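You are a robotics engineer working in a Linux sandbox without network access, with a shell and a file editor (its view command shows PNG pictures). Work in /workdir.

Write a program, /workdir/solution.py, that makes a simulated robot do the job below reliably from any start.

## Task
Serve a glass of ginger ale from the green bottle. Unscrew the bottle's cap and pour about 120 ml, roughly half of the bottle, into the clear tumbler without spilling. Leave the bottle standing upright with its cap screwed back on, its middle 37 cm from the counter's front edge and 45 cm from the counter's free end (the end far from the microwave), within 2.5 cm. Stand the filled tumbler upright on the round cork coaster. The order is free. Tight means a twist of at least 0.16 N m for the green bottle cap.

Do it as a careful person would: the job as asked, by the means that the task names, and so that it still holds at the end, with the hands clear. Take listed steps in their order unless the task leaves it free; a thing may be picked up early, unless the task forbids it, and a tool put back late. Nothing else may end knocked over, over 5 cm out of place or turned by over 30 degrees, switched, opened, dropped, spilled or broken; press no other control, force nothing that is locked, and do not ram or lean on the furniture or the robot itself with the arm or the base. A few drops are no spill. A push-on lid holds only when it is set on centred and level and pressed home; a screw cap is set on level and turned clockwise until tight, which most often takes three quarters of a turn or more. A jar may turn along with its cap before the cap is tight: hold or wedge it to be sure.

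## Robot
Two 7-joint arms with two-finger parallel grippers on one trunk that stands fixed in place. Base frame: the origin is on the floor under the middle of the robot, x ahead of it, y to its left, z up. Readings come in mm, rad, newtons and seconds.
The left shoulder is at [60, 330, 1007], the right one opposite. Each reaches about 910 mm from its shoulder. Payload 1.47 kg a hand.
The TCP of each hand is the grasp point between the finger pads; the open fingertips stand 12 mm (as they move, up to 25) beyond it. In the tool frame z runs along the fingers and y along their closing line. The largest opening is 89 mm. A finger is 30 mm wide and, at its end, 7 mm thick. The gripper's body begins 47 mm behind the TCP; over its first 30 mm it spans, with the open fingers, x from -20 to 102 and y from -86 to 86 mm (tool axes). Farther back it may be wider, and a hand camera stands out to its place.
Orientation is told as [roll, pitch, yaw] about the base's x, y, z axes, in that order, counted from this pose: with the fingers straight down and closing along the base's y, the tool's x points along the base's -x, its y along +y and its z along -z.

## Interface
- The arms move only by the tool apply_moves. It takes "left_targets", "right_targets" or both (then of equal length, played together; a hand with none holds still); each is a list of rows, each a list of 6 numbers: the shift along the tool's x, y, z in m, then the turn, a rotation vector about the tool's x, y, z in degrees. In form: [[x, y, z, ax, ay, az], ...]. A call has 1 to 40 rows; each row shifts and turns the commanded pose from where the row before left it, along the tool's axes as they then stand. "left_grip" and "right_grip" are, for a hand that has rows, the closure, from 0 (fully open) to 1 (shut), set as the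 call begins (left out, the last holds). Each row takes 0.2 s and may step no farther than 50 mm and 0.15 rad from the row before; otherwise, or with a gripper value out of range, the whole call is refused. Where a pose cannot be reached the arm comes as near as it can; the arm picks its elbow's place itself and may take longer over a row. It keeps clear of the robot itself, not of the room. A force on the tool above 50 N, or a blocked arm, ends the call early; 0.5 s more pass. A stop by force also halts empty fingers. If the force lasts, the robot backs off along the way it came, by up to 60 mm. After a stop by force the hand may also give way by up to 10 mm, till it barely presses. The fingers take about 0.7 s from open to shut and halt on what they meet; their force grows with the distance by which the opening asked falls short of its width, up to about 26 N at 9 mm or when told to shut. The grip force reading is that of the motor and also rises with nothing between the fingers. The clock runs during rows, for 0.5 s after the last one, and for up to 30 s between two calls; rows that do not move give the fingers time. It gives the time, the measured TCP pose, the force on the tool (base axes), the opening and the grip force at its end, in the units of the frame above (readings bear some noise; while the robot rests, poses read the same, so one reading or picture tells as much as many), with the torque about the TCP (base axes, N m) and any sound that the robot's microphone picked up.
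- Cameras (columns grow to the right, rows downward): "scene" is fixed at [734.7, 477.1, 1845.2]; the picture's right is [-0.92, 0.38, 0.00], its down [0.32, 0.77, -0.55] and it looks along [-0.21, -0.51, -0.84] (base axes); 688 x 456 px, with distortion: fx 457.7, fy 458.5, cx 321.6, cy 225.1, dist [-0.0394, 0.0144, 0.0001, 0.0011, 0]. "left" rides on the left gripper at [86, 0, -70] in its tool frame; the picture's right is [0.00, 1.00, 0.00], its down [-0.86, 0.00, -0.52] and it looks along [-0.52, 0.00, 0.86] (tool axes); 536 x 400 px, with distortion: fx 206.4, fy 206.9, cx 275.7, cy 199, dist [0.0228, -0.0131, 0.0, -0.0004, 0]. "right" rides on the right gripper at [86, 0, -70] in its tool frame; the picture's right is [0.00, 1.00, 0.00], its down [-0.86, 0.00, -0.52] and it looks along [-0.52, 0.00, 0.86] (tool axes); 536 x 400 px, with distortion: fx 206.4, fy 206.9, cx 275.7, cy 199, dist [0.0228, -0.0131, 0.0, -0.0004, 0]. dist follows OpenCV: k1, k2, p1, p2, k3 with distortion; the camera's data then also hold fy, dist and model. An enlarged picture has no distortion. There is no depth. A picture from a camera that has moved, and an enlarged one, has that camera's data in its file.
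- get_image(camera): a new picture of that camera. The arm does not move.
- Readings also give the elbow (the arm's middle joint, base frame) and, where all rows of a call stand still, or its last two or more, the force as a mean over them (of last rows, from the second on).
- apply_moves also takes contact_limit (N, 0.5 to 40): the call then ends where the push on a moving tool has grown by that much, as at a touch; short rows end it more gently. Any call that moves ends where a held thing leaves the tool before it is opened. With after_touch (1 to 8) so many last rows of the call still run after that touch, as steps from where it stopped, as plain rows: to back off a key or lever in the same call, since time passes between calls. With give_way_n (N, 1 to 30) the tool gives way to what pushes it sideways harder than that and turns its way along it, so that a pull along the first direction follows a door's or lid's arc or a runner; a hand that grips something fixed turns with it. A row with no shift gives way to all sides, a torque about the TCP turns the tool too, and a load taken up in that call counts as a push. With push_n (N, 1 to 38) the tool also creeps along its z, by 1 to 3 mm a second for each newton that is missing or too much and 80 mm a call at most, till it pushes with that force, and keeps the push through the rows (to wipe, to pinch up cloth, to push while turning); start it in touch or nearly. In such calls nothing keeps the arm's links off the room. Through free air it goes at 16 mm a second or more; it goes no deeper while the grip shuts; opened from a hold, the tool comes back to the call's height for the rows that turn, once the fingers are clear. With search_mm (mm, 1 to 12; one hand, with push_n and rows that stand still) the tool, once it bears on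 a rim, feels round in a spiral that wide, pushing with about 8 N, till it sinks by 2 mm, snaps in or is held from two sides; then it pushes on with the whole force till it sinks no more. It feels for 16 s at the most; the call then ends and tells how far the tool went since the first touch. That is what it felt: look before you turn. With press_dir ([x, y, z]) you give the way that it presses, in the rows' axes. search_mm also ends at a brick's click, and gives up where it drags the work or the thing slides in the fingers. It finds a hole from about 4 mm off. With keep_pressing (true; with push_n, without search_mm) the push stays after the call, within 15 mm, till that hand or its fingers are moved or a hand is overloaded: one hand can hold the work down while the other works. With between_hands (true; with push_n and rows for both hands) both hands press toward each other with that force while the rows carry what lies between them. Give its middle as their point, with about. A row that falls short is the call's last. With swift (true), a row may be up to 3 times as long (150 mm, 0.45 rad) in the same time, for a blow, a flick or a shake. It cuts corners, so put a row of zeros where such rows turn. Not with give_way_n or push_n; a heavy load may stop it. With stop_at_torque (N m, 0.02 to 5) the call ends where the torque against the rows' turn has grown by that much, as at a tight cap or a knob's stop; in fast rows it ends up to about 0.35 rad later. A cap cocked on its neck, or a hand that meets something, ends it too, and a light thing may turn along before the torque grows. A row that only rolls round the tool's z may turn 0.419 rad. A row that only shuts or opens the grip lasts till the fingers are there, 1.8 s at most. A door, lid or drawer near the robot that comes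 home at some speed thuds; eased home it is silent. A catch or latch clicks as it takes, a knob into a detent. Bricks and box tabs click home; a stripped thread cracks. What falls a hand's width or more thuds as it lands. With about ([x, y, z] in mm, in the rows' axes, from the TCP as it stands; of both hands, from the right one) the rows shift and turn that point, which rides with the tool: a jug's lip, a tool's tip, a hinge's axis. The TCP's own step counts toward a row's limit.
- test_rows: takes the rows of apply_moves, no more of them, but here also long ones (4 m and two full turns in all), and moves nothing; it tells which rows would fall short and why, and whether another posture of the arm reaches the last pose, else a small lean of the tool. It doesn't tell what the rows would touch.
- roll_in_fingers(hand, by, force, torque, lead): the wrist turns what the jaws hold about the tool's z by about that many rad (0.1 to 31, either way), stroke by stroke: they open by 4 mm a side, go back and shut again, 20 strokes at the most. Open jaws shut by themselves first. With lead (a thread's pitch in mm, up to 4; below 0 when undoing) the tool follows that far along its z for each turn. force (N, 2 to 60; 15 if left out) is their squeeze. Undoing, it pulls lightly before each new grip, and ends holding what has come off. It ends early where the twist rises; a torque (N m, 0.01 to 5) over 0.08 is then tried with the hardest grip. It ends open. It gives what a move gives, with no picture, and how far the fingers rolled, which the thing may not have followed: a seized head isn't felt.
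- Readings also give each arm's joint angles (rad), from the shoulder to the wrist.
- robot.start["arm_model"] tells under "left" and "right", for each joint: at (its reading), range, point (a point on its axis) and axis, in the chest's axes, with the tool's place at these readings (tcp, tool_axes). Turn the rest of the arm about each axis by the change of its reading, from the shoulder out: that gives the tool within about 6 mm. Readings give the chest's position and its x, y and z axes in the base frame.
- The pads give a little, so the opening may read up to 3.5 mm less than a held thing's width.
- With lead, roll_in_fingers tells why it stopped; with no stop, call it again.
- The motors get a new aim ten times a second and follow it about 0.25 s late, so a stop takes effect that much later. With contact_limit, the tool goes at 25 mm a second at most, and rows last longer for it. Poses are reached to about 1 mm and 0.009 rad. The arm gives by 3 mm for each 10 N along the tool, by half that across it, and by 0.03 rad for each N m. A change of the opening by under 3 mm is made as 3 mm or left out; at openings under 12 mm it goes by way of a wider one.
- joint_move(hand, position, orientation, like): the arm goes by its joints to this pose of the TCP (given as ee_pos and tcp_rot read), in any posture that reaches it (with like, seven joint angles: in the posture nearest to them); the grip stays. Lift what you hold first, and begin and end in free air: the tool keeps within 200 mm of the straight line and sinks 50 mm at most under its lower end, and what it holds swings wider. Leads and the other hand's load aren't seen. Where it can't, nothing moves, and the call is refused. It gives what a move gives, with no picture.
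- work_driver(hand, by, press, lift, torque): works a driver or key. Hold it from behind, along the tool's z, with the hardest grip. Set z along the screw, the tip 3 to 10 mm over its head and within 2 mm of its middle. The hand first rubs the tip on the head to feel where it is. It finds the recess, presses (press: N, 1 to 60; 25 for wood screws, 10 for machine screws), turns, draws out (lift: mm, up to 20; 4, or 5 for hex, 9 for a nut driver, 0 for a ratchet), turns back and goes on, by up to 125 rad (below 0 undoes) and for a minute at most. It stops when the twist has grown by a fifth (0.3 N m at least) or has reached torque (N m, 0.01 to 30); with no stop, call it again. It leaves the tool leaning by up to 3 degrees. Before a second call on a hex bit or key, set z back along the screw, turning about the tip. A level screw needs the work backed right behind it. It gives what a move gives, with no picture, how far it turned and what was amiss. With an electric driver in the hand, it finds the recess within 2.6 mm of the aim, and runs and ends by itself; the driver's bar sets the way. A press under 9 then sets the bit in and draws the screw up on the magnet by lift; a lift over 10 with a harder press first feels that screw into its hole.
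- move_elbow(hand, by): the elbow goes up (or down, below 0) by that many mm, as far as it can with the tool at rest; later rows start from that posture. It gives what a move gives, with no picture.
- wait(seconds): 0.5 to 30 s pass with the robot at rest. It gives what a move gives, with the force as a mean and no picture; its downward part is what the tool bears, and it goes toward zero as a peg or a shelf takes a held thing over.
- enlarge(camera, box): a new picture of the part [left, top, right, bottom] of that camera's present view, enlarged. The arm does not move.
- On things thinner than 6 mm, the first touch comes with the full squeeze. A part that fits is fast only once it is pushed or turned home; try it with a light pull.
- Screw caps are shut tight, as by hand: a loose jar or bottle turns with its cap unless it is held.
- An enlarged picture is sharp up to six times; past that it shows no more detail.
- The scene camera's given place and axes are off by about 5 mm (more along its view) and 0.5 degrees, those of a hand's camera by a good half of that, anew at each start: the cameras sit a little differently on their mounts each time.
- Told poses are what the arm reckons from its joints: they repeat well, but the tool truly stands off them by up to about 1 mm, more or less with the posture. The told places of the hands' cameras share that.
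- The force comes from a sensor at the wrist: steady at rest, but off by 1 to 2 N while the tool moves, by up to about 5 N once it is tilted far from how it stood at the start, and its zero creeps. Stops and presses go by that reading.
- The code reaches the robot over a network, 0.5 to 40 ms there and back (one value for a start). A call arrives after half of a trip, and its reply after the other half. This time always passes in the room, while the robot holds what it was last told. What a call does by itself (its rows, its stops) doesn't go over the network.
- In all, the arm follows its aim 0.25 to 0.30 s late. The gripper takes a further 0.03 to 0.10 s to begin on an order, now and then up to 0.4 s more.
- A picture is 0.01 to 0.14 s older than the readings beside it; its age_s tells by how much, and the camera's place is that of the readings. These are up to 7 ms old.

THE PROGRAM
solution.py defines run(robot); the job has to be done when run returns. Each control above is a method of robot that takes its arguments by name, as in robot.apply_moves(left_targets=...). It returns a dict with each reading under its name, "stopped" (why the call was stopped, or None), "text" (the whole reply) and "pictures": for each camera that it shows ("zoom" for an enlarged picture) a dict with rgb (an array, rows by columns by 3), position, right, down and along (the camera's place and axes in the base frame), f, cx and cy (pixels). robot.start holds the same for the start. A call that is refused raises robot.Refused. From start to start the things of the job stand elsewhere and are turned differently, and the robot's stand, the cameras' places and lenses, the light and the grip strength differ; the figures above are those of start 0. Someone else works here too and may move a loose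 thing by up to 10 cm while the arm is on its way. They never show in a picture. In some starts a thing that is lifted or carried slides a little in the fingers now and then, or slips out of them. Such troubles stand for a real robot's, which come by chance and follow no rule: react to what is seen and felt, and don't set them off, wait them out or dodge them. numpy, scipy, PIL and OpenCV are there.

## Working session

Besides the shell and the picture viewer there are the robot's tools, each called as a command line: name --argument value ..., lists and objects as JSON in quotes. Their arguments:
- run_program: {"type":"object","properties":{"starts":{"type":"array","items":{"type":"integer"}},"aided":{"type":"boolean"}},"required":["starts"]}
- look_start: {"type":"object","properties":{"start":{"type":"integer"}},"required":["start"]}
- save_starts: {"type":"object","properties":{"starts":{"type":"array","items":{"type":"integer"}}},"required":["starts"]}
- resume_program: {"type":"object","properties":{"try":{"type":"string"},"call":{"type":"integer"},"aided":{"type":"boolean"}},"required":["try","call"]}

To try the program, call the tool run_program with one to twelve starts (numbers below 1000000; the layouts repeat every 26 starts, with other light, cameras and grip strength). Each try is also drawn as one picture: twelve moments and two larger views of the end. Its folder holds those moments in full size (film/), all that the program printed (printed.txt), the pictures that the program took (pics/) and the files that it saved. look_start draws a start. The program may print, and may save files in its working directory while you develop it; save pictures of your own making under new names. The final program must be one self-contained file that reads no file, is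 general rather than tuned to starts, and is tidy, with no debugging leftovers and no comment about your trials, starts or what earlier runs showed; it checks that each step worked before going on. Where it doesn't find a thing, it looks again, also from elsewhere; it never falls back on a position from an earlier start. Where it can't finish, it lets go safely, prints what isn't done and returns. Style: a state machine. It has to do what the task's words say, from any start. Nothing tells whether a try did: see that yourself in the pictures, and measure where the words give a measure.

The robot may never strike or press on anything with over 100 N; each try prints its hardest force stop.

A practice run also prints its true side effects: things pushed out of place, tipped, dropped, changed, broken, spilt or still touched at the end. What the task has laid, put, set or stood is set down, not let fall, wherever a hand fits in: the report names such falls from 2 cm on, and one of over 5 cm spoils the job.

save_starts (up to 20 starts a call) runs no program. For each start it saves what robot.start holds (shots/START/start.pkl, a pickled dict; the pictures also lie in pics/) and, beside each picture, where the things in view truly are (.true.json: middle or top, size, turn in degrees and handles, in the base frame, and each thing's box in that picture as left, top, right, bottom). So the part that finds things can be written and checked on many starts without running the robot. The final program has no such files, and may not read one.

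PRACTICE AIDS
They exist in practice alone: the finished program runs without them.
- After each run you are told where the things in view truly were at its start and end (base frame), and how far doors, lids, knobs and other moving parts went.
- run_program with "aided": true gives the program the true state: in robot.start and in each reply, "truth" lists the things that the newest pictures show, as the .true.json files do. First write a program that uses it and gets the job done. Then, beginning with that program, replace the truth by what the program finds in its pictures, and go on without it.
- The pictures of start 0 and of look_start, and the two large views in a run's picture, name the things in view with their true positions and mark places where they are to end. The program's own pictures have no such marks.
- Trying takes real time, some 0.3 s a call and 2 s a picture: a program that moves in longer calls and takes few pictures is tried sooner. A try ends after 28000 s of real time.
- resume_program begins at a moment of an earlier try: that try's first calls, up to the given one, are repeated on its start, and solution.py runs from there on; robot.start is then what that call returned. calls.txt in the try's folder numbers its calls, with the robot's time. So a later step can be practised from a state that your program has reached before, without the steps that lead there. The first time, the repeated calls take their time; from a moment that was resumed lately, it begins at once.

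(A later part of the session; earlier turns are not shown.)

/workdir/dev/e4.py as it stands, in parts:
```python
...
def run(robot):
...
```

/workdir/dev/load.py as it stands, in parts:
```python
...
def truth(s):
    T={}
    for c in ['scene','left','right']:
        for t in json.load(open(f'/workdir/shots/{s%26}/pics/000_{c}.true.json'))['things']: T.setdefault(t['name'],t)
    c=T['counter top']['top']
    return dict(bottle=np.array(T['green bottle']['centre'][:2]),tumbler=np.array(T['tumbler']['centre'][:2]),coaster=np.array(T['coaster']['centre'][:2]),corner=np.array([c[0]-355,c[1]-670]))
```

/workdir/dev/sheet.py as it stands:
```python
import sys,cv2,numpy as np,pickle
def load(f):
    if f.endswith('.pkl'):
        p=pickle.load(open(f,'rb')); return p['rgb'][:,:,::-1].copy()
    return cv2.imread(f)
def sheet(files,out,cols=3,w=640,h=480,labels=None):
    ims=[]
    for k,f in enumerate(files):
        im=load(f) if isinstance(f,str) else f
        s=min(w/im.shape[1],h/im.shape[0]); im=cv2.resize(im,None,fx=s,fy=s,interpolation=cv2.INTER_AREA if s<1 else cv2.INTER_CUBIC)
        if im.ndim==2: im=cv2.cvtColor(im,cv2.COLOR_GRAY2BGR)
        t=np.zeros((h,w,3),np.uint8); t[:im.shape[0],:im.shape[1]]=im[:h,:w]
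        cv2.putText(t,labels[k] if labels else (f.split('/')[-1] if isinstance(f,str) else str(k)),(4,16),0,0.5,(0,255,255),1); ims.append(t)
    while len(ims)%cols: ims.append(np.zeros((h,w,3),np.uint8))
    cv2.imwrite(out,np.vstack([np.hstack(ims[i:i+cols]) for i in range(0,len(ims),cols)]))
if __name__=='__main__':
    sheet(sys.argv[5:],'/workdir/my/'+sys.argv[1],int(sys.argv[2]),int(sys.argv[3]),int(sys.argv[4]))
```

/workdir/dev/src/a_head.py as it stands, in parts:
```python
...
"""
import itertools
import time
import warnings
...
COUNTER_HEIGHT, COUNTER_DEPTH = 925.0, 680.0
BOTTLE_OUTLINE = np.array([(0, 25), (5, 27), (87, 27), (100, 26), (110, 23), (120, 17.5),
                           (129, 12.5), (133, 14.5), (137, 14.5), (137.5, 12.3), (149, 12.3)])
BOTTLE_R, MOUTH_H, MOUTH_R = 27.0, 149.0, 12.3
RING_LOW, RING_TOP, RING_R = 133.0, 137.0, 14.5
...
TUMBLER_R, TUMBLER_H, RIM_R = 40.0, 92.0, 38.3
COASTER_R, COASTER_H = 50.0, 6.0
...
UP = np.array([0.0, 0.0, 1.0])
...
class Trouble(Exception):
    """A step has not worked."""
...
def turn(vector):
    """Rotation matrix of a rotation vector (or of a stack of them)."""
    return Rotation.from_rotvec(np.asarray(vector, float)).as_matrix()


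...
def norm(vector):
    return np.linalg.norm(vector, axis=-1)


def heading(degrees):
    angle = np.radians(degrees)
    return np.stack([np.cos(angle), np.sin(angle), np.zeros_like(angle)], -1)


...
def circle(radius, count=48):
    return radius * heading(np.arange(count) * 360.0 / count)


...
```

View /workdir/my/a.png

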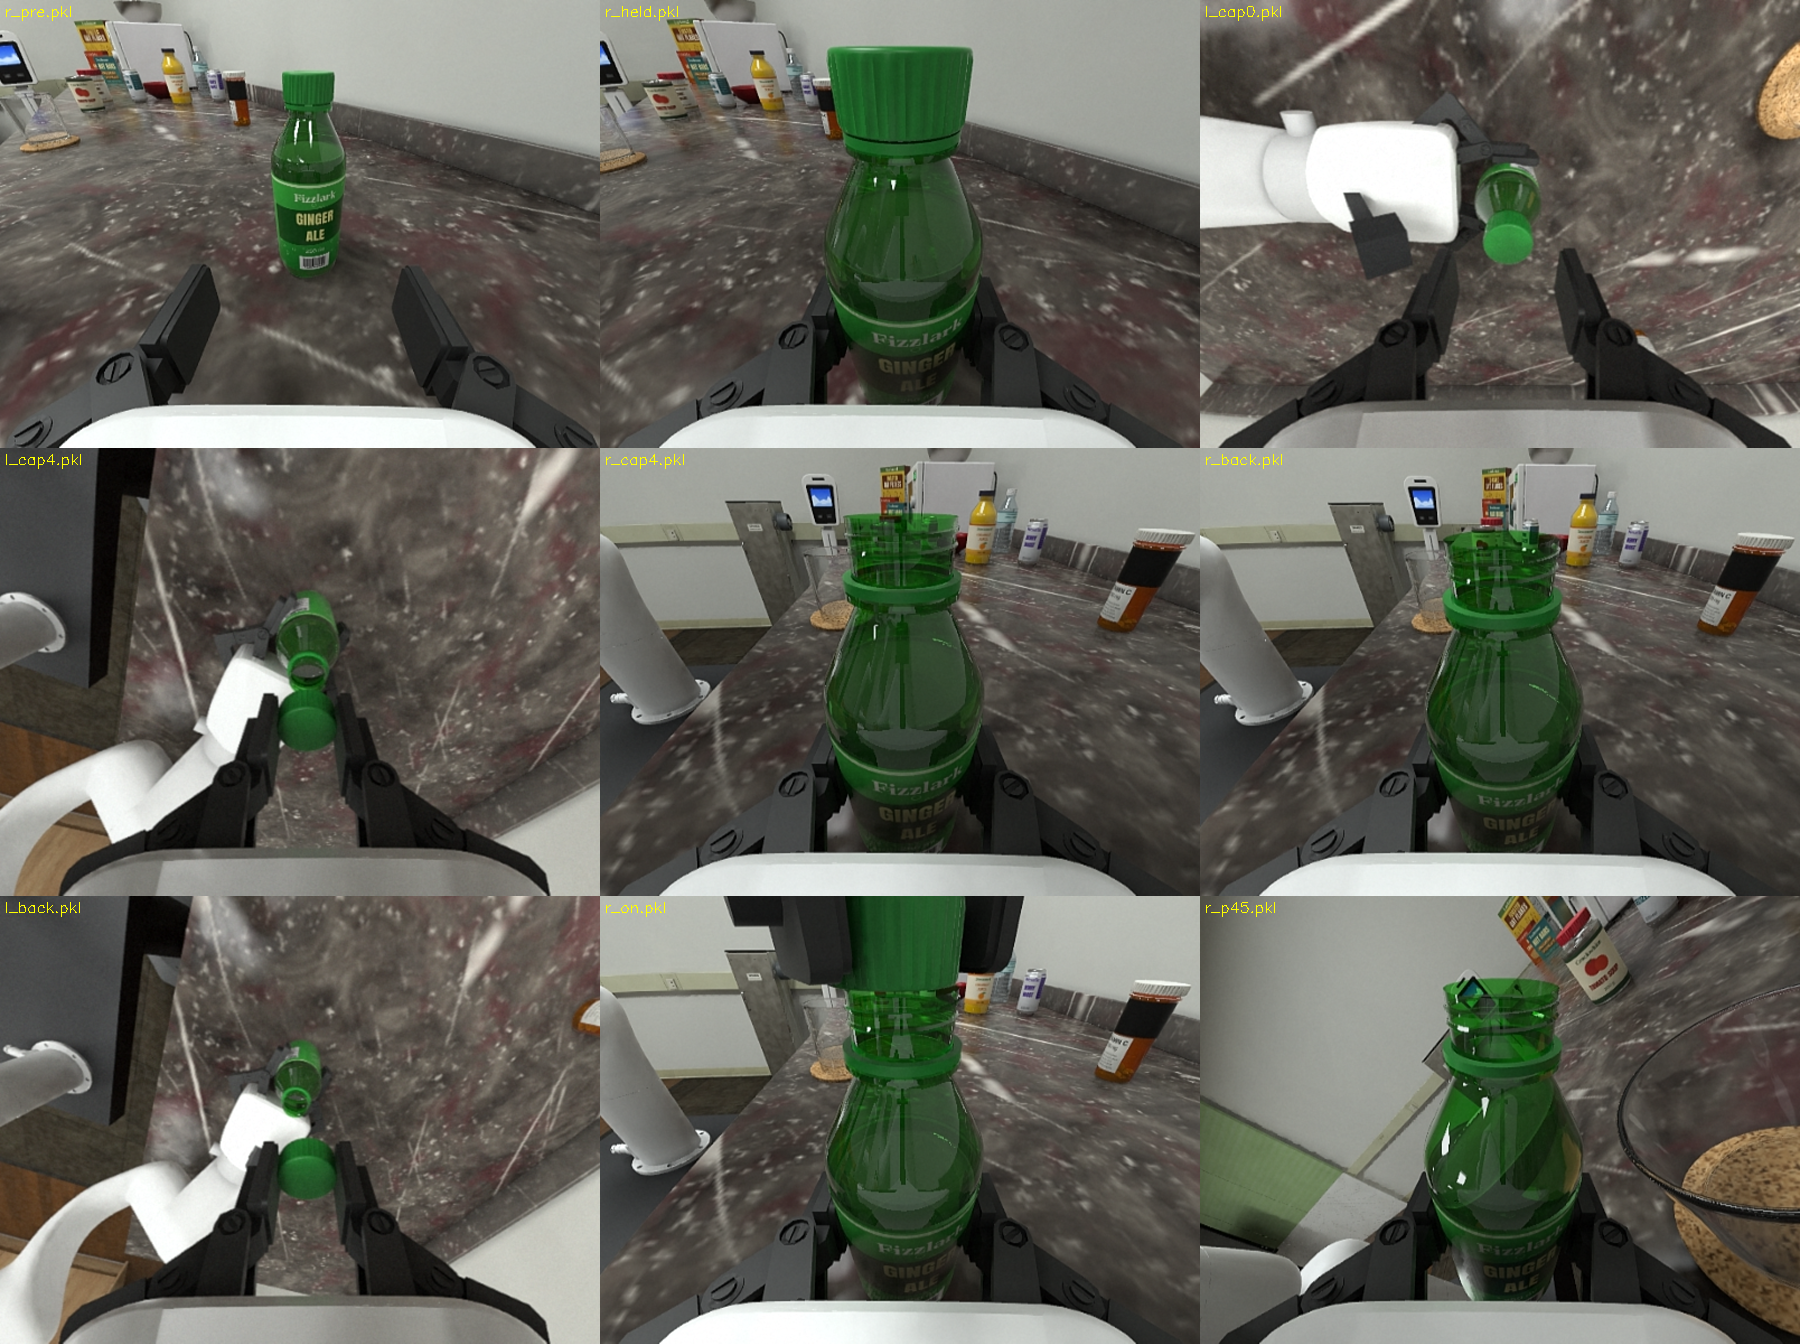

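```bash
cd /workdir/dev; python3 - <<'E'
import pickle,numpy as np
np.set_printoptions(precision=2,suppress=True,linewidth=170)
st=pickle.load(open('../shots/0/start.pkl','rb'))
m=st['arm_model']['right']
for k,v in m.items(): print(k,np.array(v).tolist() if k in('at','range') else np.array(v))
print(st['right_elbow'],st['chest position'],st['chest axes'])
print([k for k in st])
import json
for s in range(26):
    st=pickle.load(open(f'../shots/{s}/start.pkl','rb'))
    T={}
    for c in ['scene','left','right']:
        for t in json.load(open(f'/workdir/shots/{s%26}/pics/000_{c}.true.json'))['things']: T.setdefault(t['name'],t)
    c=T['counter top']['top']
    print(s,[round(c[0]-355),round(c[1]-670)],{k[:6]:[round(x) for x in T[k]['centre'][:2]] for k in T if 'centre' in T[k] and T[k]['centre'][1]<750 and T[k]['centre'][2]>925 and 'cap' not in k}, [round(x) for x in st['left_ee_pos']],[round(x) for x in st['right_ee_pos']])
E
cat hand.py | head -30
```

```text
at [1.18316, -0.57893, -0.40841, 1.52943, -0.25918, 2.1382, -2.44311]
range [[-3.05433, 3.05433], [-2.02458, 2.05949], [-3.05433, 3.05433], [-0.05236, 3.15905], [-3.05433, 3.05433], [-1.65806, 3.10669], [-3.05433, 3.05433]]
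point [[  60.  -330.     0. ]
 [  60.  -330.     0. ]
 [  -0.6 -478.4  245.3]
 [  33.9 -448.9  271.6]
 [ 238.1 -305.1  518.5]
 [ 238.1 -305.1  518.5]
 [ 296.3 -256.5  421.4]]
axis [[ 0.    0.    1.  ]
 [-0.93  0.38  0.  ]
 [-0.21 -0.51  0.84]
 [-0.72  0.65  0.22]
 [ 0.65  0.54  0.54]
 [-0.64  0.77  0.  ]
 [-0.   -0.   -1.  ]]
slides [False False False False False False False]
tcp [ 296.1 -256.5  271.6]
tool_axes [[-1.  0.  0.]
 [ 0.  1. -0.]
 [-0. -0. -1.]]
[34.0, -448.9, 1279.0] [0.2, 0.0, 1007.0] [[1.0, 0.0, 0.0], [0.0, 1.0, 0.0], [0.0, 0.0, 1.0]]
['stopped', 'text', 'clock', 'left_ee_pos', 'left_tcp_rot', 'left_ft_force', 'left_ft_torque', 'left_width', 'left_finger_force', 'left_joint angles', 'left_elbow', 'right_ee_pos', 'right_tcp_rot', 'right_ft_force', 'right_ft_torque', 'right_width', 'right_finger_force', 'right_joint angles', 'right_elbow', 'chest position', 'chest axes', 'pictures', 'arm_model']
0 [330, -700] {'green ': [699, -309], 'tumble': [545, -47], 'coaste': [438, 301]} [460, 52, 1228] [296, -257, 1279]
1 [380, -550] {'green ': [748, -195], 'tumble': [544, -180], 'coaste': [467, 244]} [307, 92, 1290] [311, -239, 1228]
2 [380, -550] {'green ': [714, -432], 'tumble': [730, -322], 'coaste': [498, 3]} [462, 4, 1228] [224, -695, 1228]
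3 [330, -300] {'green ': [815, -49], 'tumble': [698, 22], 'coaste': [413, 54]} [364, 144, 1228] [376, -110, 1228]
4 [380, -600] {'green ': [707, -15], 'tumble': [462, -91], 'coaste': [758, 186]} [359, 156, 1249] [284, -147, 1282]
5 [330, -700] {'green ': [903, -285], 'tumble': [601, -78], 'coaste': [524, 177]} [316, 51, 1228] [254, -195, 1317]
6 [380, -550] {'green ': [684, -417], 'tumble': [538, -206], 'coaste': [440, -31]} [320, -16, 1259] [293, -359, 1298]
7 [330, -600] {'green ': [671, -59], 'tumble': [441, -198], 'coaste': [453, 173]} [377, 106, 1228] [348, -180, 1228]
8 [380, -600] {'green ': [697, -233], 'tumble': [659, -7], 'coaste': [504, -36]} [460, 54, 1228] [305, -246, 1270]
9 [380, -550] {'green ': [780, -115], 'tumble': [468, -92], 'coaste': [552, 142]} [365, 144, 1228] [292, -131, 1295]
10 [330, -550] {'green ': [629, -288], 'tumble': [373, -148], 'coaste': [559, 141]} [463, 13, 1228] [236, -217, 1311]
11 [380, -350] {'green ': [845, -167], 'tumble': [604, 12], 'coaste': [648, 219]} [376, 110, 1228] [345, -612, 1228]
12 [330, -600] {'green ': [816, -112], 'tumble': [570, 135], 'coaste': [386, 220]} [358, 158, 1260] [356, -165, 1228]
13 [380, -550] {'green ': [736, -147], 'tumble': [579, 65], 'coaste': [723, 191]} [358, 158, 1258] [287, -142, 1280]
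14 [380, -550] {'green ': [729, -221], 'tumble': [597, -29], 'coaste': [524, 162]} [316, 56, 1228] [312, -642, 1228]
15 [330, -700] {'green ': [756, -174], 'tumble': [624, -145], 'coaste': [476, 158]} [383, 81, 1228] [316, -230, 1229]
16 [380, -550] {'green ': [897, -240], 'tumble': [559, -178], 'coaste': [801, 101]} [375, 112, 1228] [261, -186, 1321]
17 [380, -550] {'green ': [690, -135], 'tumble': [604, -241], 'coaste': [621, 38]} [313, 72, 1264] [267, -177, 1330]
18 [330, -600] {'green ': [628, -244], 'tumble': [645, -40], 'coaste': [531, 310]} [306, 95, 1299] [272, -170, 1311]
19 [380, -600] {'green ': [775, -333], 'tumble': [588, -300], 'coaste': [610, -159]} [461, 39, 1228] [299, -353, 1279]
20 [330, -500] {'green ': [709, -214], 'tumble': [481, 203], 'coaste': [585, 54]} [291, 134, 1302] [345, -184, 1266]
21 [380, -550] {'green ': [651, 67], 'tumble': [478, -116], 'coaste': [594, 491]} [336, 202, 1228] [363, -146, 1251]
22 [330, -550] {'green ': [555, -312], 'tumble': [505, -199], 'coaste': [436, 189]} [459, 56, 1228] [237, -215, 1323]
23 [330, -700] {'green ': [746, -278], 'tumble': [494, -226], 'coaste': [382, 223]} [316, 50, 1250] [275, -279, 1251]
24 [330, -700] {'green ': [683, -244], 'tumble': [729, -44], 'coaste': [395, 112]} [379, 98, 1228] [230, -569, 1316]
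25 [330, -600] {'green ': [785, -201], 'tumble': [479, -198], 'coaste': [523, 283]} [459, 57, 1228] [317, -229, 1294]
from lib0 import *
from sheet import *
ims=[]
for s,h in [(13,'left'),(5,'left'),(10,'right'),(19,'left'),(25,'left'),(1,'right')]:
    d=pickle.load(open(f'../shots/{s}/start.pkl','rb')); pic=d['pictures']['scene']
    K=Kin(d['arm_model'][h],np.array(d['chest position'])); p,R,P,A=K.fk(K.at)
    k=3; im=cv2.resize(pic['rgb'][:,:,::-1],None,fx=k,fy=k,interpolation=cv2.INTER_CUBIC)
    im=(255*(im/255.)**0.7).astype(np.uint8)
    def box(lo,hi,col):
        C=np.array([[x,y,z] for x in (lo[0],hi[0]) for y in (lo[1],hi[1]) for z in (lo[2],hi[2])])
        uv=((project(pic,p+C@R.T)+.5)*k).astype(int)
        for i in range(8):
            for b in (1,2,4):
                if not i&b: cv2.line(im,tuple(uv[i]),tuple(uv[i|b]),col,1)
    def sph(c,r):
        uv=((project(pic,c)[0]+.5)*k).astype(int); cv2.circle(im,tuple(uv),int(r*pic['f']*k/((c-pic['position'])@pic['along'])),(0,200,0),1)
    box((-30,-52,-150),(30,52,-47),(0,0,255)); box((-55,-22,-135),(-30,22,-85),(255,0,0)); box((72,-14,-105),(106,14,-62),(255,0,0))
    box((-15,44,-25),(15,58,12),(0,255,255)); box((-15,-58,-25),(15,-44,12),(0,255,255))
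    for z in (-170,-215,-255): sph(p+z*R[:,2],45)
    sph(P[4]+55*A[5],48); sph(P[4]-55*A[5],48); sph(P[4],48); sph(P[3],70)
    c=((project(pic,p-110*R[:,2])[0])*k).astype(int)
    x0=np.clip(c[0]-450,0,im.shape[1]-900); y0=np.clip(c[1]-520,0,im.shape[0]-900)
    ims.append(im[y0:y0+900,x0:x0+900])
sheet(ims,'../my/a.png',3,700,700)
```

```bash
cd /workdir/dev; cat > src/b_vision.py <<'E'


# ---------------------------------------------------------------------------- vision

class View:
    """A picture with its camera.  `mount` corrects the told place: 3 shifts, 3 turns."""

    def __init__(self, camera, picture, mount, solids=()):
        self.camera, self.mount = camera, mount
        self.rgb = np.asarray(picture["rgb"], np.uint8)
        self.focal = np.array([picture["f"], picture.get("fy") or picture["f"]])
        self.middle = np.array([picture["cx"], picture["cy"]])
        self.dist = np.array(picture["dist"] if picture.get("dist") is not None else [0.0] * 5)
        self.told_place = np.array(picture["position"], float)
        axes = np.column_stack([picture["right"], picture["down"], picture["along"]])
        self.told_axes = Rotation.from_matrix(axes).as_matrix()
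        self.clear = np.ones(self.rgb.shape[:2], np.uint8)
        for solid in solids:
            self._hide(solid)

    def _hide(self, solid):
        solid = solid[self.rays(solid)[:, 2] > 8]
        if len(solid) > 2:
            hull = cv2.convexHull(np.clip(self.project(solid), -9999, 9999).astype(np.int32))
            cv2.fillConvexPoly(self.clear, hull, 0)

    def pose(self, mount=None):
        mount = self.mount if mount is None else mount
        return self.told_place + self.told_axes @ mount[:3], self.told_axes @ turn(mount[3:])

    @property
    def place(self):
        return self.pose()[0]

    def rays(self, points):
        """The points in the camera's own axes."""
        place, axes = self.pose()
        return (points - place) @ axes

    def project(self, points):
        local = self.rays(points)
        z = np.maximum(local[..., 2], 1e-3)
        x, y = local[..., 0] / z, local[..., 1] / z
        k1, k2, p1, p2, k3 = self.dist
        r2 = np.minimum(x * x + y * y, 3.0)
        gain = 1 + r2 * (k1 + r2 * (k2 + r2 * k3))
        bent = np.stack([x * gain + 2 * p1 * x * y + p2 * (r2 + 2 * x * x),
                         y * gain + 2 * p2 * x * y + p1 * (r2 + 2 * y * y)], -1)
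        return np.where(local[..., 2:] > 1, bent * self.focal + self.middle, -1e4)

    def sample(self, image, points):
        """The image's values where the points show, and whether they are in clear view."""
        pixels = np.clip(self.project(points), -1e4, 1e4).astype(np.float32)
        grid = pixels.reshape(-1, pixels.shape[-2], 2)
        values = cv2.remap(image, grid, None, cv2.INTER_LINEAR, borderMode=cv2.BORDER_REPLICATE)
        seen = cv2.remap(self.clear, grid, None, cv2.INTER_NEAREST)
        shape = pixels.shape[:-1]
        return values.reshape(shape + image.shape[2:]), seen.reshape(shape) > 0

    def shows(self, points):
        """The share of the points that are in clear view."""
        return self.sample(self.clear, np.atleast_2d(points))[1].mean()

    def pixel_mm(self, point):
        return max(self.rays(point)[2], 1.0) / self.focal[0]

    @functools.cached_property
    def grey(self):
        return np.log(self.rgb.astype(np.float32).mean(2) + 12)

    @functools.cached_property
    def green(self):
        """1 on green things, 0 on the rest."""
        r, g, b = np.moveaxis(self.rgb.astype(np.float32), 2, 0)
        return np.clip(((g - np.maximum(r, b)) / (g + 20) - 0.05) / 0.2, 0, 1)

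    @functools.cached_property
    def glow(self):
        """How bright a green it is: the cap and its ring stand out from the clear plastic."""
        r, g, b = np.moveaxis(self.rgb.astype(np.float32), 2, 0)
        return np.maximum(g - np.maximum(r, b), 0) / 60

    @functools.cached_property
    def cork(self):
        """1 on cork, 0 on the counter."""
        r, g, b = np.moveaxis(blur(self.rgb.astype(np.float32), 0.8), 2, 0)
        return np.clip((np.minimum(2 * (g - b), 2 * r - g - b) / (r + 40) - 0.15) / 0.2, 0, 1)


def plan_grid(low, high, step, z):
    """Points of a level grid: x grows with the row, y with the column."""
    x, y = np.meshgrid(np.arange(low[0], high[0], step), np.arange(low[1], high[1], step),
                       indexing="ij")
    return np.stack([x, y, np.full_like(x, z)], -1).astype(np.float32)


def blur(image, sigma):
    return cv2.GaussianBlur(np.asarray(image, np.float32), (0, 0), sigma)


def peak_offset(a, b, c):
    """Where the parabola through three values at -1, 0 and 1 has its top."""
    return 0.5 * (a - c) / min(a - 2 * b + c, -1e-9)


def top_of(score):
    return np.unravel_index(np.argmax(score), score.shape)


SURVEY_LOW, SURVEY_HIGH = np.array([200.0, -1000.0]), np.array([1100.0, 800.0])


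def texture_maps(views, z, step):
    """The views laid flat on the level z, with only their fine texture left."""
    grid = plan_grid(SURVEY_LOW, SURVEY_HIGH, step, z)
    maps = []
    for view in views:
        flat, seen = view.sample(blur(view.grey, 0.6), grid)
        maps.append((blur(flat, 1.6 / step) - blur(flat, 7.0 / step), seen))
    return grid, maps


def calibrate(views, mounts):
    """Fits the cameras' mounts and the counter's height so that its texture agrees in all views."""
    step, half, reach, level = 2.0, 14, 10, COUNTER_HEIGHT
    names = sorted(mounts)
    prior = np.concatenate([[3.5, 3.5, 8.0] + [0.006] * 3 if name == "scene" else
                            [2.0, 2.0, 4.0] + [0.0035] * 3 for name in names] + [[0.5]])
    grid, maps = texture_maps(views, level, step)
    edge = half + reach
    whole = [ndimage.minimum_filter(seen, 2 * half + 9, mode="constant") for _, seen in maps]
    ends = [[] for _ in views]
    count = 0
    for a, b in itertools.combinations(range(len(views)), 2):
        for i, j in np.argwhere((whole[a] & whole[b])[edge:-edge:26, edge:-edge:26]) * 26 + edge:
            fit = cv2.matchTemplate(maps[b][0][i - edge:i + edge + 1, j - edge:j + edge + 1],
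                                    maps[a][0][i - half:i + half + 1, j - half:j + half + 1],
                                    cv2.TM_CCOEFF_NORMED)
            u, v = top_of(fit)
            if fit[u, v] > 0.7 and 0 < min(u, v) and max(u, v) < 2 * reach:
                shift = np.array([u - reach + peak_offset(*fit[u - 1:u + 2, v]),
                                  v - reach + peak_offset(*fit[u, v - 1:v + 2]), 0.0])
                ends[a].append((count, 1, *grid[i, j]))
                ends[b].append((count, -1, *(grid[i, j] + step * shift)))
                count += 1
    if count < 60:
        raise Trouble("the counter's top does not show well enough in the pictures")
    sights = [(view, e[:, 0].astype(int), e[:, 1:2], view.rays(e[:, 2:]))
              for view, e in zip(views, map(np.array, ends)) if len(e)]

    def misfit(scaled):
        x = scaled * prior
        gaps = np.zeros((count, 2))
        for view, index, sign, rays in sights:
            k = 6 * names.index(view.camera)
            place, axes = view.pose(x[k:k + 6])
            along = rays @ axes.T
            gaps[index] += sign * (place + along * (level + x[-1] - place[2]) / along[:, 2:])[:, :2]
        gaps /= (1 + (gaps ** 2).sum(1, keepdims=True) / 1.5 ** 2) ** 0.25
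        return np.concatenate([gaps.ravel() / 2.5, scaled])

    found = least_squares(misfit, np.zeros(len(prior)), max_nfev=12).x * prior
    for k, name in enumerate(names):
        mounts[name][:] = found[6 * k:6 * k + 6]
    return level + found[-1]


def bare_top(views, z, step):
    """How well two views at best agree on each spot of the level z; -1 where no two show it."""
    grid, maps = texture_maps(views, z, step)
    window = 9.0 / step
    power = [np.sqrt(blur(flat * flat, window)) + 0.004 for flat, _ in maps]
    seen = [ndimage.minimum_filter(shown, 5) for _, shown in maps]
    best = np.full(grid.shape[:2], -1.0)
    for a, b in itertools.combinations(range(len(views)), 2):
        if norm(views[a].place - views[b].place) > 120:
            match = blur(maps[a][0] * maps[b][0], window) / (power[a] * power[b])
            best = np.where(seen[a] & seen[b], np.maximum(best, match), best)
    return grid, best


def find_corner(views, grid, agreement):
    """The corner between the counter's front edge and its free end."""
    near = grid[:, 0, 0] < 850
    votes = np.where(agreement > -1, np.clip(agreement - 0.55, -0.2, 0.2), 0)[near]
    beyond = votes[::-1, ::-1].cumsum(0).cumsum(1)[::-1, ::-1]
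    corner = grid[top_of(beyond)].astype(float)
    offsets = np.arange(-30.0, 31.0)
    for axis, length in ((0, 1000.0), (1, 550.0)):
        across, along = np.eye(3)[axis], np.eye(3)[1 - axis]
        band = (corner + offsets[:, None, None] * across
                + np.arange(30.0, length, 2.0)[:, None] * along)
        profile = np.zeros(len(offsets) - 4)
        for view in views:
            colours, seen = view.sample(np.log(view.rgb.astype(np.float32) + 12), band)
            seen = seen.all(0)
            if view.place[axis] > corner[axis] + 40 and seen.sum() > 40:
                steps = (colours[4:] - colours[:-4])[:, seen]
                runs = np.array_split(steps, seen.sum() // 30, 1)
                profile += sum(norm(run.mean(1)) for run in runs)
        if not profile.any() or profile.max() < 2 * np.median(profile):
            raise Trouble("an edge of the counter does not show")
        corner[axis] += offsets[2 + np.argmax(profile)]
    return corner


def best_offset(score, reach, finest, axes=np.eye(3)[:2]):
    """The shift along these axes that scores best, sought from coarse to fine, and its score."""
    found, count = np.zeros(3), 21 if len(axes) < 3 else 11
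    while True:
        ticks = np.linspace(-reach, reach, count)
        shifts = found + np.array(list(itertools.product(ticks, repeat=len(axes)))) @ axes
        step = ticks[1] - ticks[0]
        scores = score(shifts, step)
        found = shifts[np.argmax(scores)]
        if step <= finest:
            return found, scores.max()
        reach, count = 1.5 * step, 9


def edge_score(views, channel, outline, foot):
    """Scores shifts of a thing by the step of a channel across its outline in the views.

    outline(eye) gives points and outward normals for an eye that stands so from the foot.
    """
    parts = [(view, *outline(view.place - foot)) for view in views]

    def score(shifts, step):
        total, count = 0.0, 0.0
        for view, points, normals in parts:
            pixel = view.pixel_mm(foot + points.mean(0))
            width = max(step, 1.2 * pixel, 0.5)
            image = blur(getattr(view, channel), max(0.5, 0.6 * width / pixel))
            places = foot + shifts[:, None] + points
            inner, seen = view.sample(image, places - width * normals)
            outer, also = view.sample(image, places + width * normals)
            weight = (seen & also)[len(shifts) // 2] / (1 + pixel)
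            total, count = total + (inner - outer) @ weight, count + weight.sum()
        return total / max(count, 5.0)
    return score


def disc_outline(radius, height):
    return lambda eye: (circle(radius) + height * UP, circle(1.0))


def bottle_outline(eye, capped=True, lowest=8.0):
    """The bottle's silhouette: its flanks, and the far half of its top."""
    shape = CAPPED_OUTLINE if capped else BOTTLE_OUTLINE
    top, top_r = shape[-1]
    h = np.arange(lowest, top, 2.0)
    r = np.interp(h, *shape.T)
    slope = (np.interp(h - 0.3, *shape.T) - np.interp(h + 0.3, *shape.T)) / 0.6
    cosine = (r + slope * (h - eye[2])) / max(norm(eye[:2]), 1.0)
    keep = (np.abs(cosine) < 0.95) & (np.abs(slope) < 1)
    h, r, slope, angle = h[keep], r[keep], slope[keep], np.degrees(np.arccos(cosine[keep]))
    toward = np.degrees(np.arctan2(eye[1], eye[0]))
    out = heading(toward + np.concatenate([angle, -angle]))
    h, r, slope = (np.tile(v, 2)[:, None] for v in (h, r, slope))
    far = heading(toward + np.linspace(-60, 60, 14) + (180 if eye[2] > top else 0))
    normals = np.vstack([out + slope * UP, far * (eye[2] > top) + UP])
    return np.vstack([r * out + h * UP, top_r * far + top * UP]), normals / norm(normals)[:, None]


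def rim_score(views, foot):
    """Scores shifts of the tumbler by the thin dark line of its rim."""
    out = circle(1.0, 72)

    def score(shifts, step):
        total, count = 0.0, 0.0
        for view in views:
            pixel = view.pixel_mm(foot + TUMBLER_H * UP)
            width = max(2.2, 1.6 * pixel, 1.3 * step)
            image = blur(view.grey, max(0.4, 0.5 * step / pixel, 0.5 / pixel))
            middles = (foot + TUMBLER_H * UP + shifts)[:, None]
            (inner, _), (line, seen), (outer, _) = (
                view.sample(image, middles + (RIM_R + k * width) * out) for k in (-1, 0, 1))
            dip = 0.5 * np.minimum(inner, outer) + 0.25 * (inner + outer) - line
            weight = seen / (0.5 + pixel)
            total, count = total + (np.tanh(dip / 0.15) * weight).sum(1), count + weight.sum(1)
        return total / (count + 12.0)
    return score


def vote(views, grid, channel):
    """The mean of a channel over the views that show each spot, and how many do."""
    samples = [view.sample(getattr(view, channel), grid) for view in views]
    count = sum(seen.astype(np.float32) for _, seen in samples)
    return sum(values * seen for values, seen in samples) / (count + 0.2)


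def spot_bottle(views, low, high, z):
    """The likeliest foot for the bottle within these bounds."""
    score = sum(blur(vote(views, plan_grid(low, high, 3.0, z + h), "green"), 3.0) ** 2
                for h in (10, 40, 70, 100, 125, 145))
    return [plan_grid(low, high, 3.0, z)[top_of(score)].astype(float)]


def spot_coaster(views, low, high, z):
    grid = plan_grid(low - 90, high + 90, 3.0, z + COASTER_H)
    away = norm(plan_grid((-69, -69), (70, 70), 3.0, 0.0))
    inside, around = away < COASTER_R - 3, (away > COASTER_R + 4) & (away < COASTER_R + 19)
    kernel = inside / inside.sum() - around / around.sum()
    score = cv2.filter2D(vote(views, grid, "cork"), -1, kernel)[30:-30, 30:-30]
    return [grid[30:-30, 30:-30][top_of(score)] - COASTER_H * UP]


def spot_tumbler(views, low, high, z):
    """The likeliest feet for the tumbler: where thin dark lines run round a circle."""
    step, rim = 1.5, 32
    grid = plan_grid(low - rim * step, high + rim * step, step, z + TUMBLER_H)
    lines, count = np.zeros((4,) + grid.shape[:2], np.float32), 0.0
    for view in views:
        flat, seen = view.sample(view.grey, grid)
        weight = ndimage.minimum_filter(seen, 5) / (0.5 + view.rays(grid)[..., 2].clip(100)
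                                                    / view.focal[0]).astype(np.float32)
        for k, (di, dj) in enumerate(((2, 0), (2, 2), (0, 2), (-2, 2))):
            one, other = np.roll(flat, (di, dj), (0, 1)), np.roll(flat, (-di, -dj), (0, 1))
            lines[k] += weight * np.tanh(((one + other) / 2 - flat) / 0.1)
        count = count + weight
    offsets = plan_grid((-rim * step,) * 2, (rim * step + 1,) * 2, step, 0.0)
    ring = np.exp(-0.5 * ((norm(offsets) - RIM_R) / 1.2) ** 2)
    octant = np.round(np.arctan2(offsets[..., 1], offsets[..., 0]) / (np.pi / 4)) % 4
    score = sum(cv2.filter2D(lines[k] / np.sqrt(count + 0.3), -1, ring * (octant == k))
                for k in range(4))[rim:-rim, rim:-rim]
    peaks = np.argwhere(score == ndimage.maximum_filter(score, 15))
    peaks = peaks[np.argsort(-score[tuple(peaks.T)])[:3]]
    return [grid[i + rim, j + rim] - TUMBLER_H * UP for i, j in peaks]
E
python3 - <<'E'
s=open('src/a_head.py').read()
s=s.replace("import itertools\n","import functools\nimport itertools\n")
s=s.replace("BOTTLE_R, MOUTH_H","CAPPED_OUTLINE = np.vstack([BOTTLE_OUTLINE[:-2], [(137.3, 15), (152.3, 15)]])\nBOTTLE_R, MOUTH_H")
open('src/a_head.py','w').write(s)
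E
cat > t_vis.py <<'E'
from t_cal import *
ims=[]
for s in [3,5,10,12,21,16]:
    V,mounts=survey(f'../runs/007_start{s}'); T=truth(s)
    t=time.time(); z=calibrate(V,mounts); t1=time.time()
    print(s,round(z,2),{n:np.r_[m[:3],np.degrees(m[3:])].round(1).tolist() for n,m in mounts.items()})
    grid,ag=bare_top(V,z,3.); c=find_corner(V,grid,ag); t2=time.time()
    print('   corner err',c[:2]-T['corner'])
    lo,hi=c[:2]+20,np.array([c[0]+660,650])
    b=spot_bottle(V,lo,hi,z)[0]; d,sc=best_offset(edge_score(V,'green',bottle_outline,b),20,0.3); t3=time.time()
    print('   bottle',b[:2]-T['bottle'],(b+d)[:2]-T['bottle'],round(sc,2))
    b=spot_coaster(V,lo,hi,z)[0]; d,sc=best_offset(edge_score(V,'cork',disc_outline(COASTER_R,COASTER_H/2),b),10,0.3); t4=time.time()
    print('   coaster',b[:2]-T['coaster'],(b+d)[:2]-T['coaster'],round(sc,2))
    for b in spot_tumbler(V,lo,hi,z):
        d,sc=best_offset(rim_score(V,b),6,0.3)
        print('   tumbler',b[:2]-T['tumbler'],(b+d)[:2]-T['tumbler'],round(sc,2))
    print('   times',np.diff([t,t1,t2,t3,t4,time.time()]))
    ims.append((np.clip(ag,0,1)*255).astype(np.uint8))
sheet(ims,'../my/a.png',2,900,450)
E
python3 t_vis.py
```

```text
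3 923.93 {'left': [1.0, -0.0, 3.1, -0.1, -0.1, -0.2], 'right': [2.5, 1.9, -6.3, -0.1, 0.0, -0.0], 'scene': [-2.9, 2.0, 5.4, 0.1, -0.5, 0.0]}
   corner err [4. 1.]
   bottle [-5.  4.] [-1.    1.53] 0.61
   coaster [-2.  0.] [0.   1.86] 0.47
   tumbler [-2.  2.] [-1.4   1.77] 0.26
   tumbler [-245.    63.5] [-245.82   63.5 ] 0.07
   tumbler [-129.5  189.5] [-130.48  189.72] -0.04
   times [1.99 0.3  0.56 0.21 1.18]
5 925.57 {'left': [0.8, -2.7, 0.3, 0.1, -0.1, 0.0], 'right': [2.2, 5.2, -5.8, 0.2, -0.1, -0.0], 'scene': [-2.2, -4.1, 8.4, -0.4, 0.0, 0.3]}
   corner err [5. 3.]
   bottle [-5.  1.] [-1.28  0.25] 0.56
   coaster [-1. -2.] [ 1.   -1.38] 0.42
   tumbler [ 0.  -0.5] [-0.83  1.9 ] 0.18
   tumbler [-64.5 253. ] [-64.5  253.22] 0.04
   tumbler [ 37.5 346. ] [ 37.73 346.82] -0.05
   times [2.02 0.38 0.71 0.25 1.7 ]
10 924.7 {'left': [-1.5, 0.2, -2.7, -0.2, -0.1, 0.1], 'right': [3.9, -0.5, -2.7, -0.0, -0.1, 0.2], 'scene': [-6.3, -2.4, 4.6, -0.4, 0.5, -0.3]}
   corner err [3. 1.]
   bottle [-3.  2.] [-1.75  0.  ] 0.55
   coaster [-2. -1.] [-0.77 -0.48] 0.57
   tumbler [187. 297.] [186.77 297.  ] 0.1
   tumbler [-0.5  1.5] [0.32 2.47] 0.0
   tumbler [ 208. -117.] [ 207.02 -115.8 ] -0.07
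   times [1.64 0.33 0.65 0.22 1.38]
12 924.61 {'left': [-0.3, 0.5, -5.3, -0.1, -0.3, 0.3], 'right': [-3.1, -0.4, -6.2, 0.1, -0.0, -0.2], 'scene': [-0.3, -2.7, -14.0, -0.2, -0.1, 0.6]}
   corner err [3. 0.]
   bottle [-7.  0.] [-0.72 -2.47] 0.58
   coaster [0. 1.] [ 0.   -0.14] 0.47
   tumbler [-1. -1.] [-0.77 -0.4 ] 0.3
   tumbler [267.5 276.5] [267.88 276.5 ] 0.04
   tumbler [  -2.5 -461.5] [  -3.1 -460.9] -0.05
   times [1.76 0.3  0.61 0.2  1.53]
21 923.09 {'left': [2.3, -0.3, -0.5, -0.5, 0.0, 0.1], 'right': [3.1, -0.2, -5.1, 0.2, -0.1, -0.1], 'scene': [5.8, 4.2, 13.3, -0.3, 0.4, 0.0]}
   corner err [ 5. -2.]
   bottle [ 0. -2.] [-0.47  0.47] 0.54
   coaster [0. 0.] [-2.14 -2.62] 0.33
   tumbler [ 0.5 -2. ] [ 0.12 -1.62] 0.16
   tumbler [ 74.  206.5] [ 74.   206.95] -0.05
   tumbler [ -1.  209.5] [ -0.62 209.88] -0.07
   times [1.98 0.38 0.76 0.4  1.33]
16 924.42 {'left': [-0.0, -0.1, -3.8, 0.1, -0.1, -0.0], 'right': [1.0, -0.9, -2.0, 0.1, -0.3, 0.1], 'scene': [2.5, -0.5, -0.2, -0.5, -0.1, -0.3]}
   corner err [6. 2.]
   bottle [-8.  0.] [-0.47  0.75] 0.59
   coaster [-2.  1.] [-3.77  1.14] 0.36
   tumbler [ 0.  -0.5] [-0.6   0.47] 0.31
   tumbler [444.  362.5] [445.2  360.93] 0.07
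   tumbler [ 82.5 232. ] [ 83.92 232.6 ] -0.05
   times [1.95 0.36 0.66 0.22 1.66]
```

View /workdir/my/a.png

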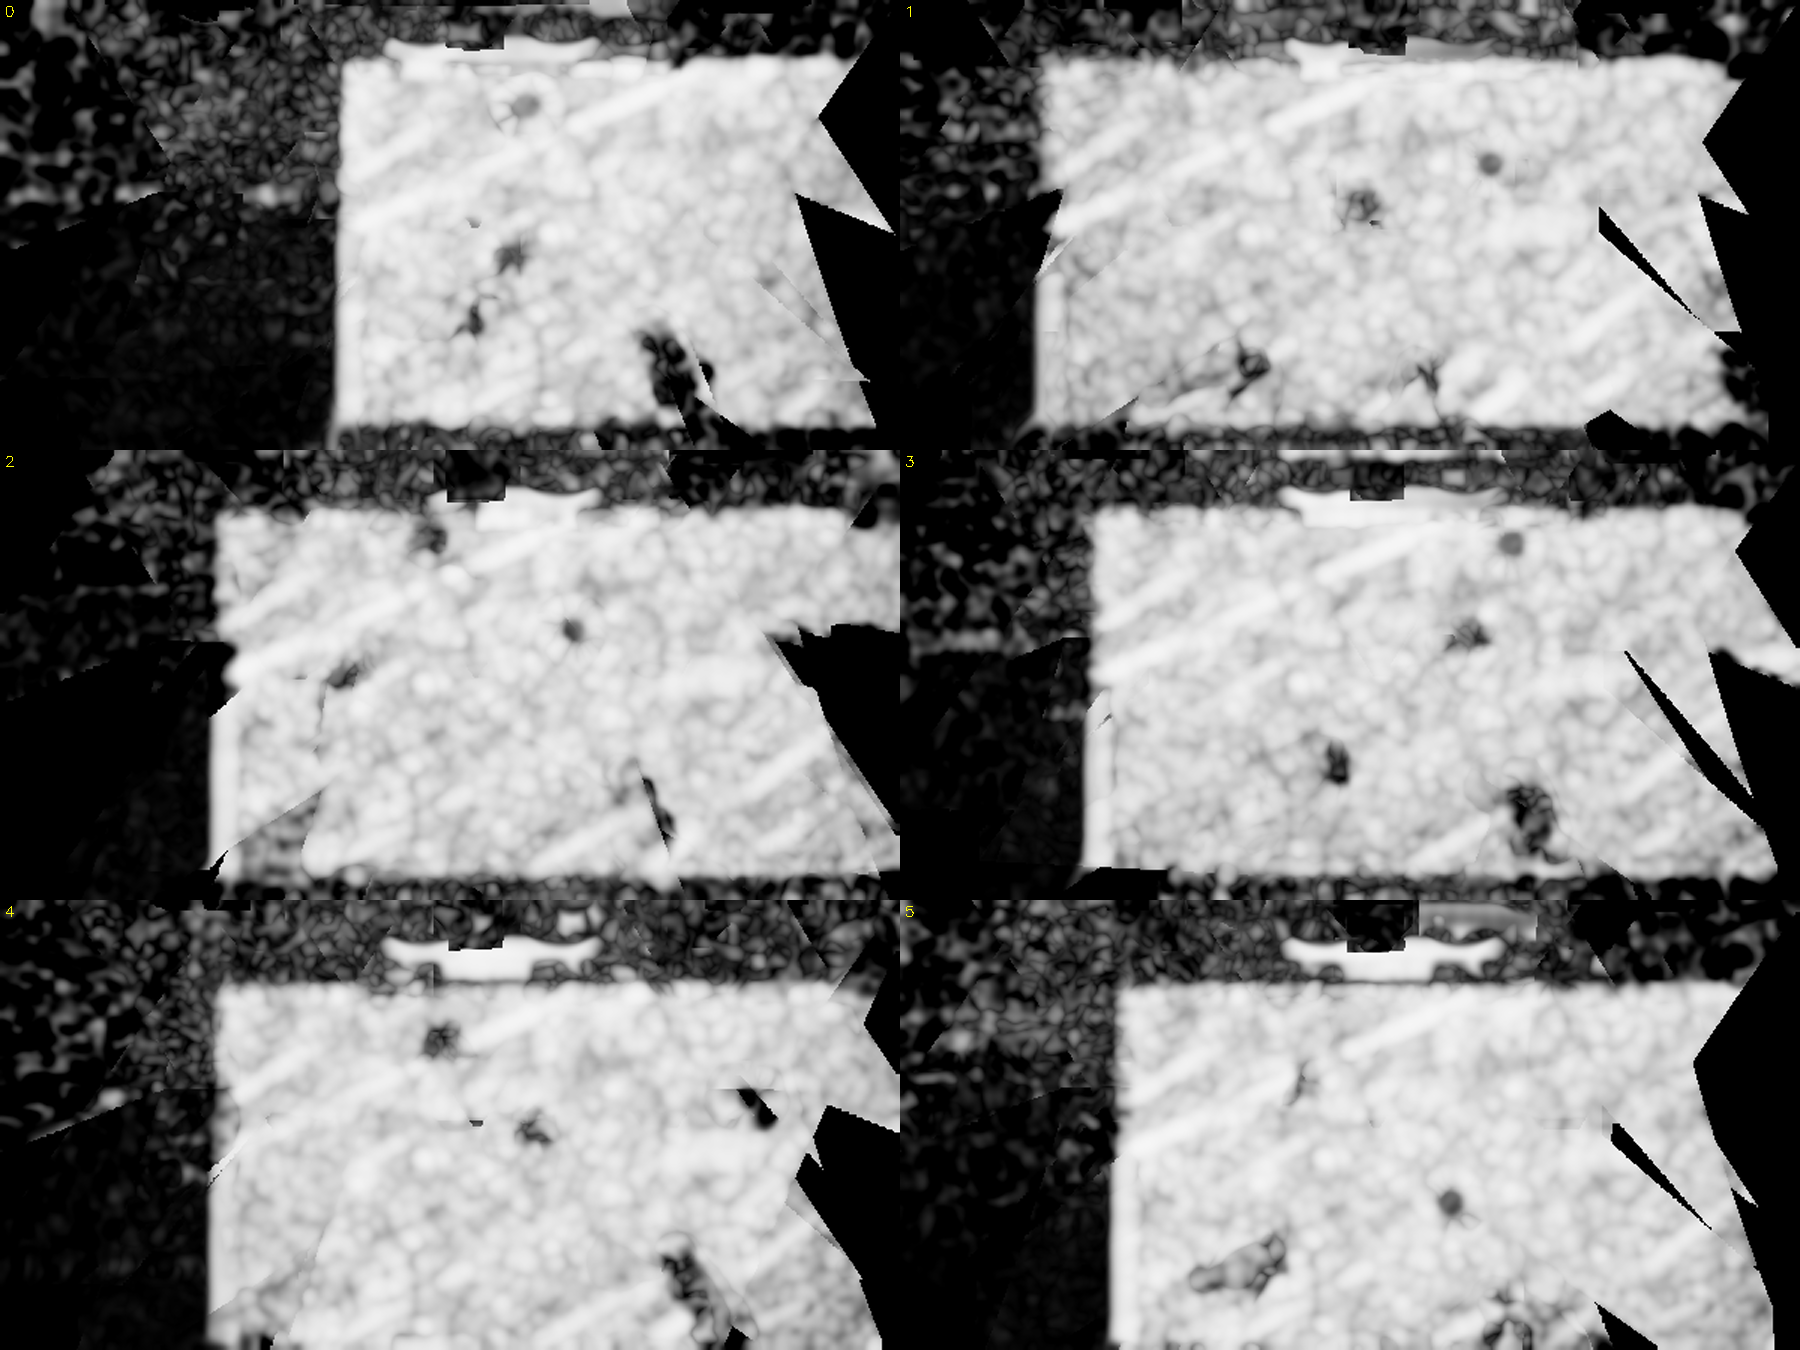

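```bash
cd /workdir/dev; cat > t_rim.py <<'E'
from t_cal import *
ims=[]
L=[(f'../runs/007_start{s}/z_scene.pkl','scene',s) for s in [3,5,10,12,21,16]]+[('../runs/004_start0/'+n+'.pkl',c,0) for n,c in [('z_scene_g','scene'),('z_left_g','left'),('z_left_g2','left')]]
for f,c,s in L:
    p=pickle.load(open(f,'rb')); v=mkview(c,p,p['state'],{c:np.zeros(6)}); T=truth(s)['tumbler']
    im=v.rgb[:,:,::-1].copy(); t=time.time()
    out=[]
    for b in spot_tumbler([v],T-60,T+60,925.):
        d,sc=best_offset(rim_score([v],b),4,0.3); out.append(((b+d)[:2]-T).round(1).tolist()+[round(sc,2)])
        if len(out)==1:
            for u in v.project(b+d+circle(RIM_R,24)+TUMBLER_H*UP): cv2.circle(im,tuple(int(x) for x in u),2,(0,0,255),-1)
    print(s,c,round(v.pixel_mm(at(T,1017)),2),out,round(time.time()-t,2)); ims.append(im)
sheet(ims,'../my/a.png',3,600,400)
E
python3 t_rim.py
```

```text
3 scene 0.43 [[-11.3, 4.5, np.float64(0.33)], [-54.4, -11.4, np.float64(-0.02)], [-42.1, 11.6, np.float64(0.01)]] 0.13
5 scene 0.44 [[-50.9, 41.2, np.float64(0.01)], [-57.5, 31.2, np.float64(0.02)], [-59.1, -14.6, np.float64(0.04)]] 0.12
10 scene 0.43 [[-2.4, 0.9, np.float64(0.41)], [39.6, -42.6, np.float64(-0.0)], [-47.1, 37.1, np.float64(0.03)]] 0.1
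12 scene 0.43 [[-5.6, 0.7, np.float64(0.7)], [49.8, -39.0, np.float64(0.06)], [17.6, 42.6, np.float64(-0.02)]] 0.09
21 scene 0.44 [[55.1, 34.2, np.float64(0.11)], [53.6, -10.5, np.float64(0.0)], [49.1, -48.1, np.float64(0.13)]] 0.09
16 scene 0.43 [[-0.2, -7.7, np.float64(0.26)], [56.7, 9.2, np.float64(0.01)], [-35.5, -2.8, np.float64(0.08)]] 0.08
0 scene 0.42 [[0.1, -1.5, np.float64(0.47)], [46.0, 22.2, np.float64(0.01)], [63.0, 25.0, np.float64(-0.04)]] 0.1
0 left 0.4 [[-3.4, 0.2, np.float64(0.64)], [3.5, -33.7, np.float64(0.02)], [-29.2, -33.2, np.float64(-0.01)]] 0.08
0 left 0.32 [[-3.1, -0.1, np.float64(0.81)], [22.2, 29.2, np.float64(-0.02)], [-6.7, -58.5, np.float64(0.05)]] 0.07
```

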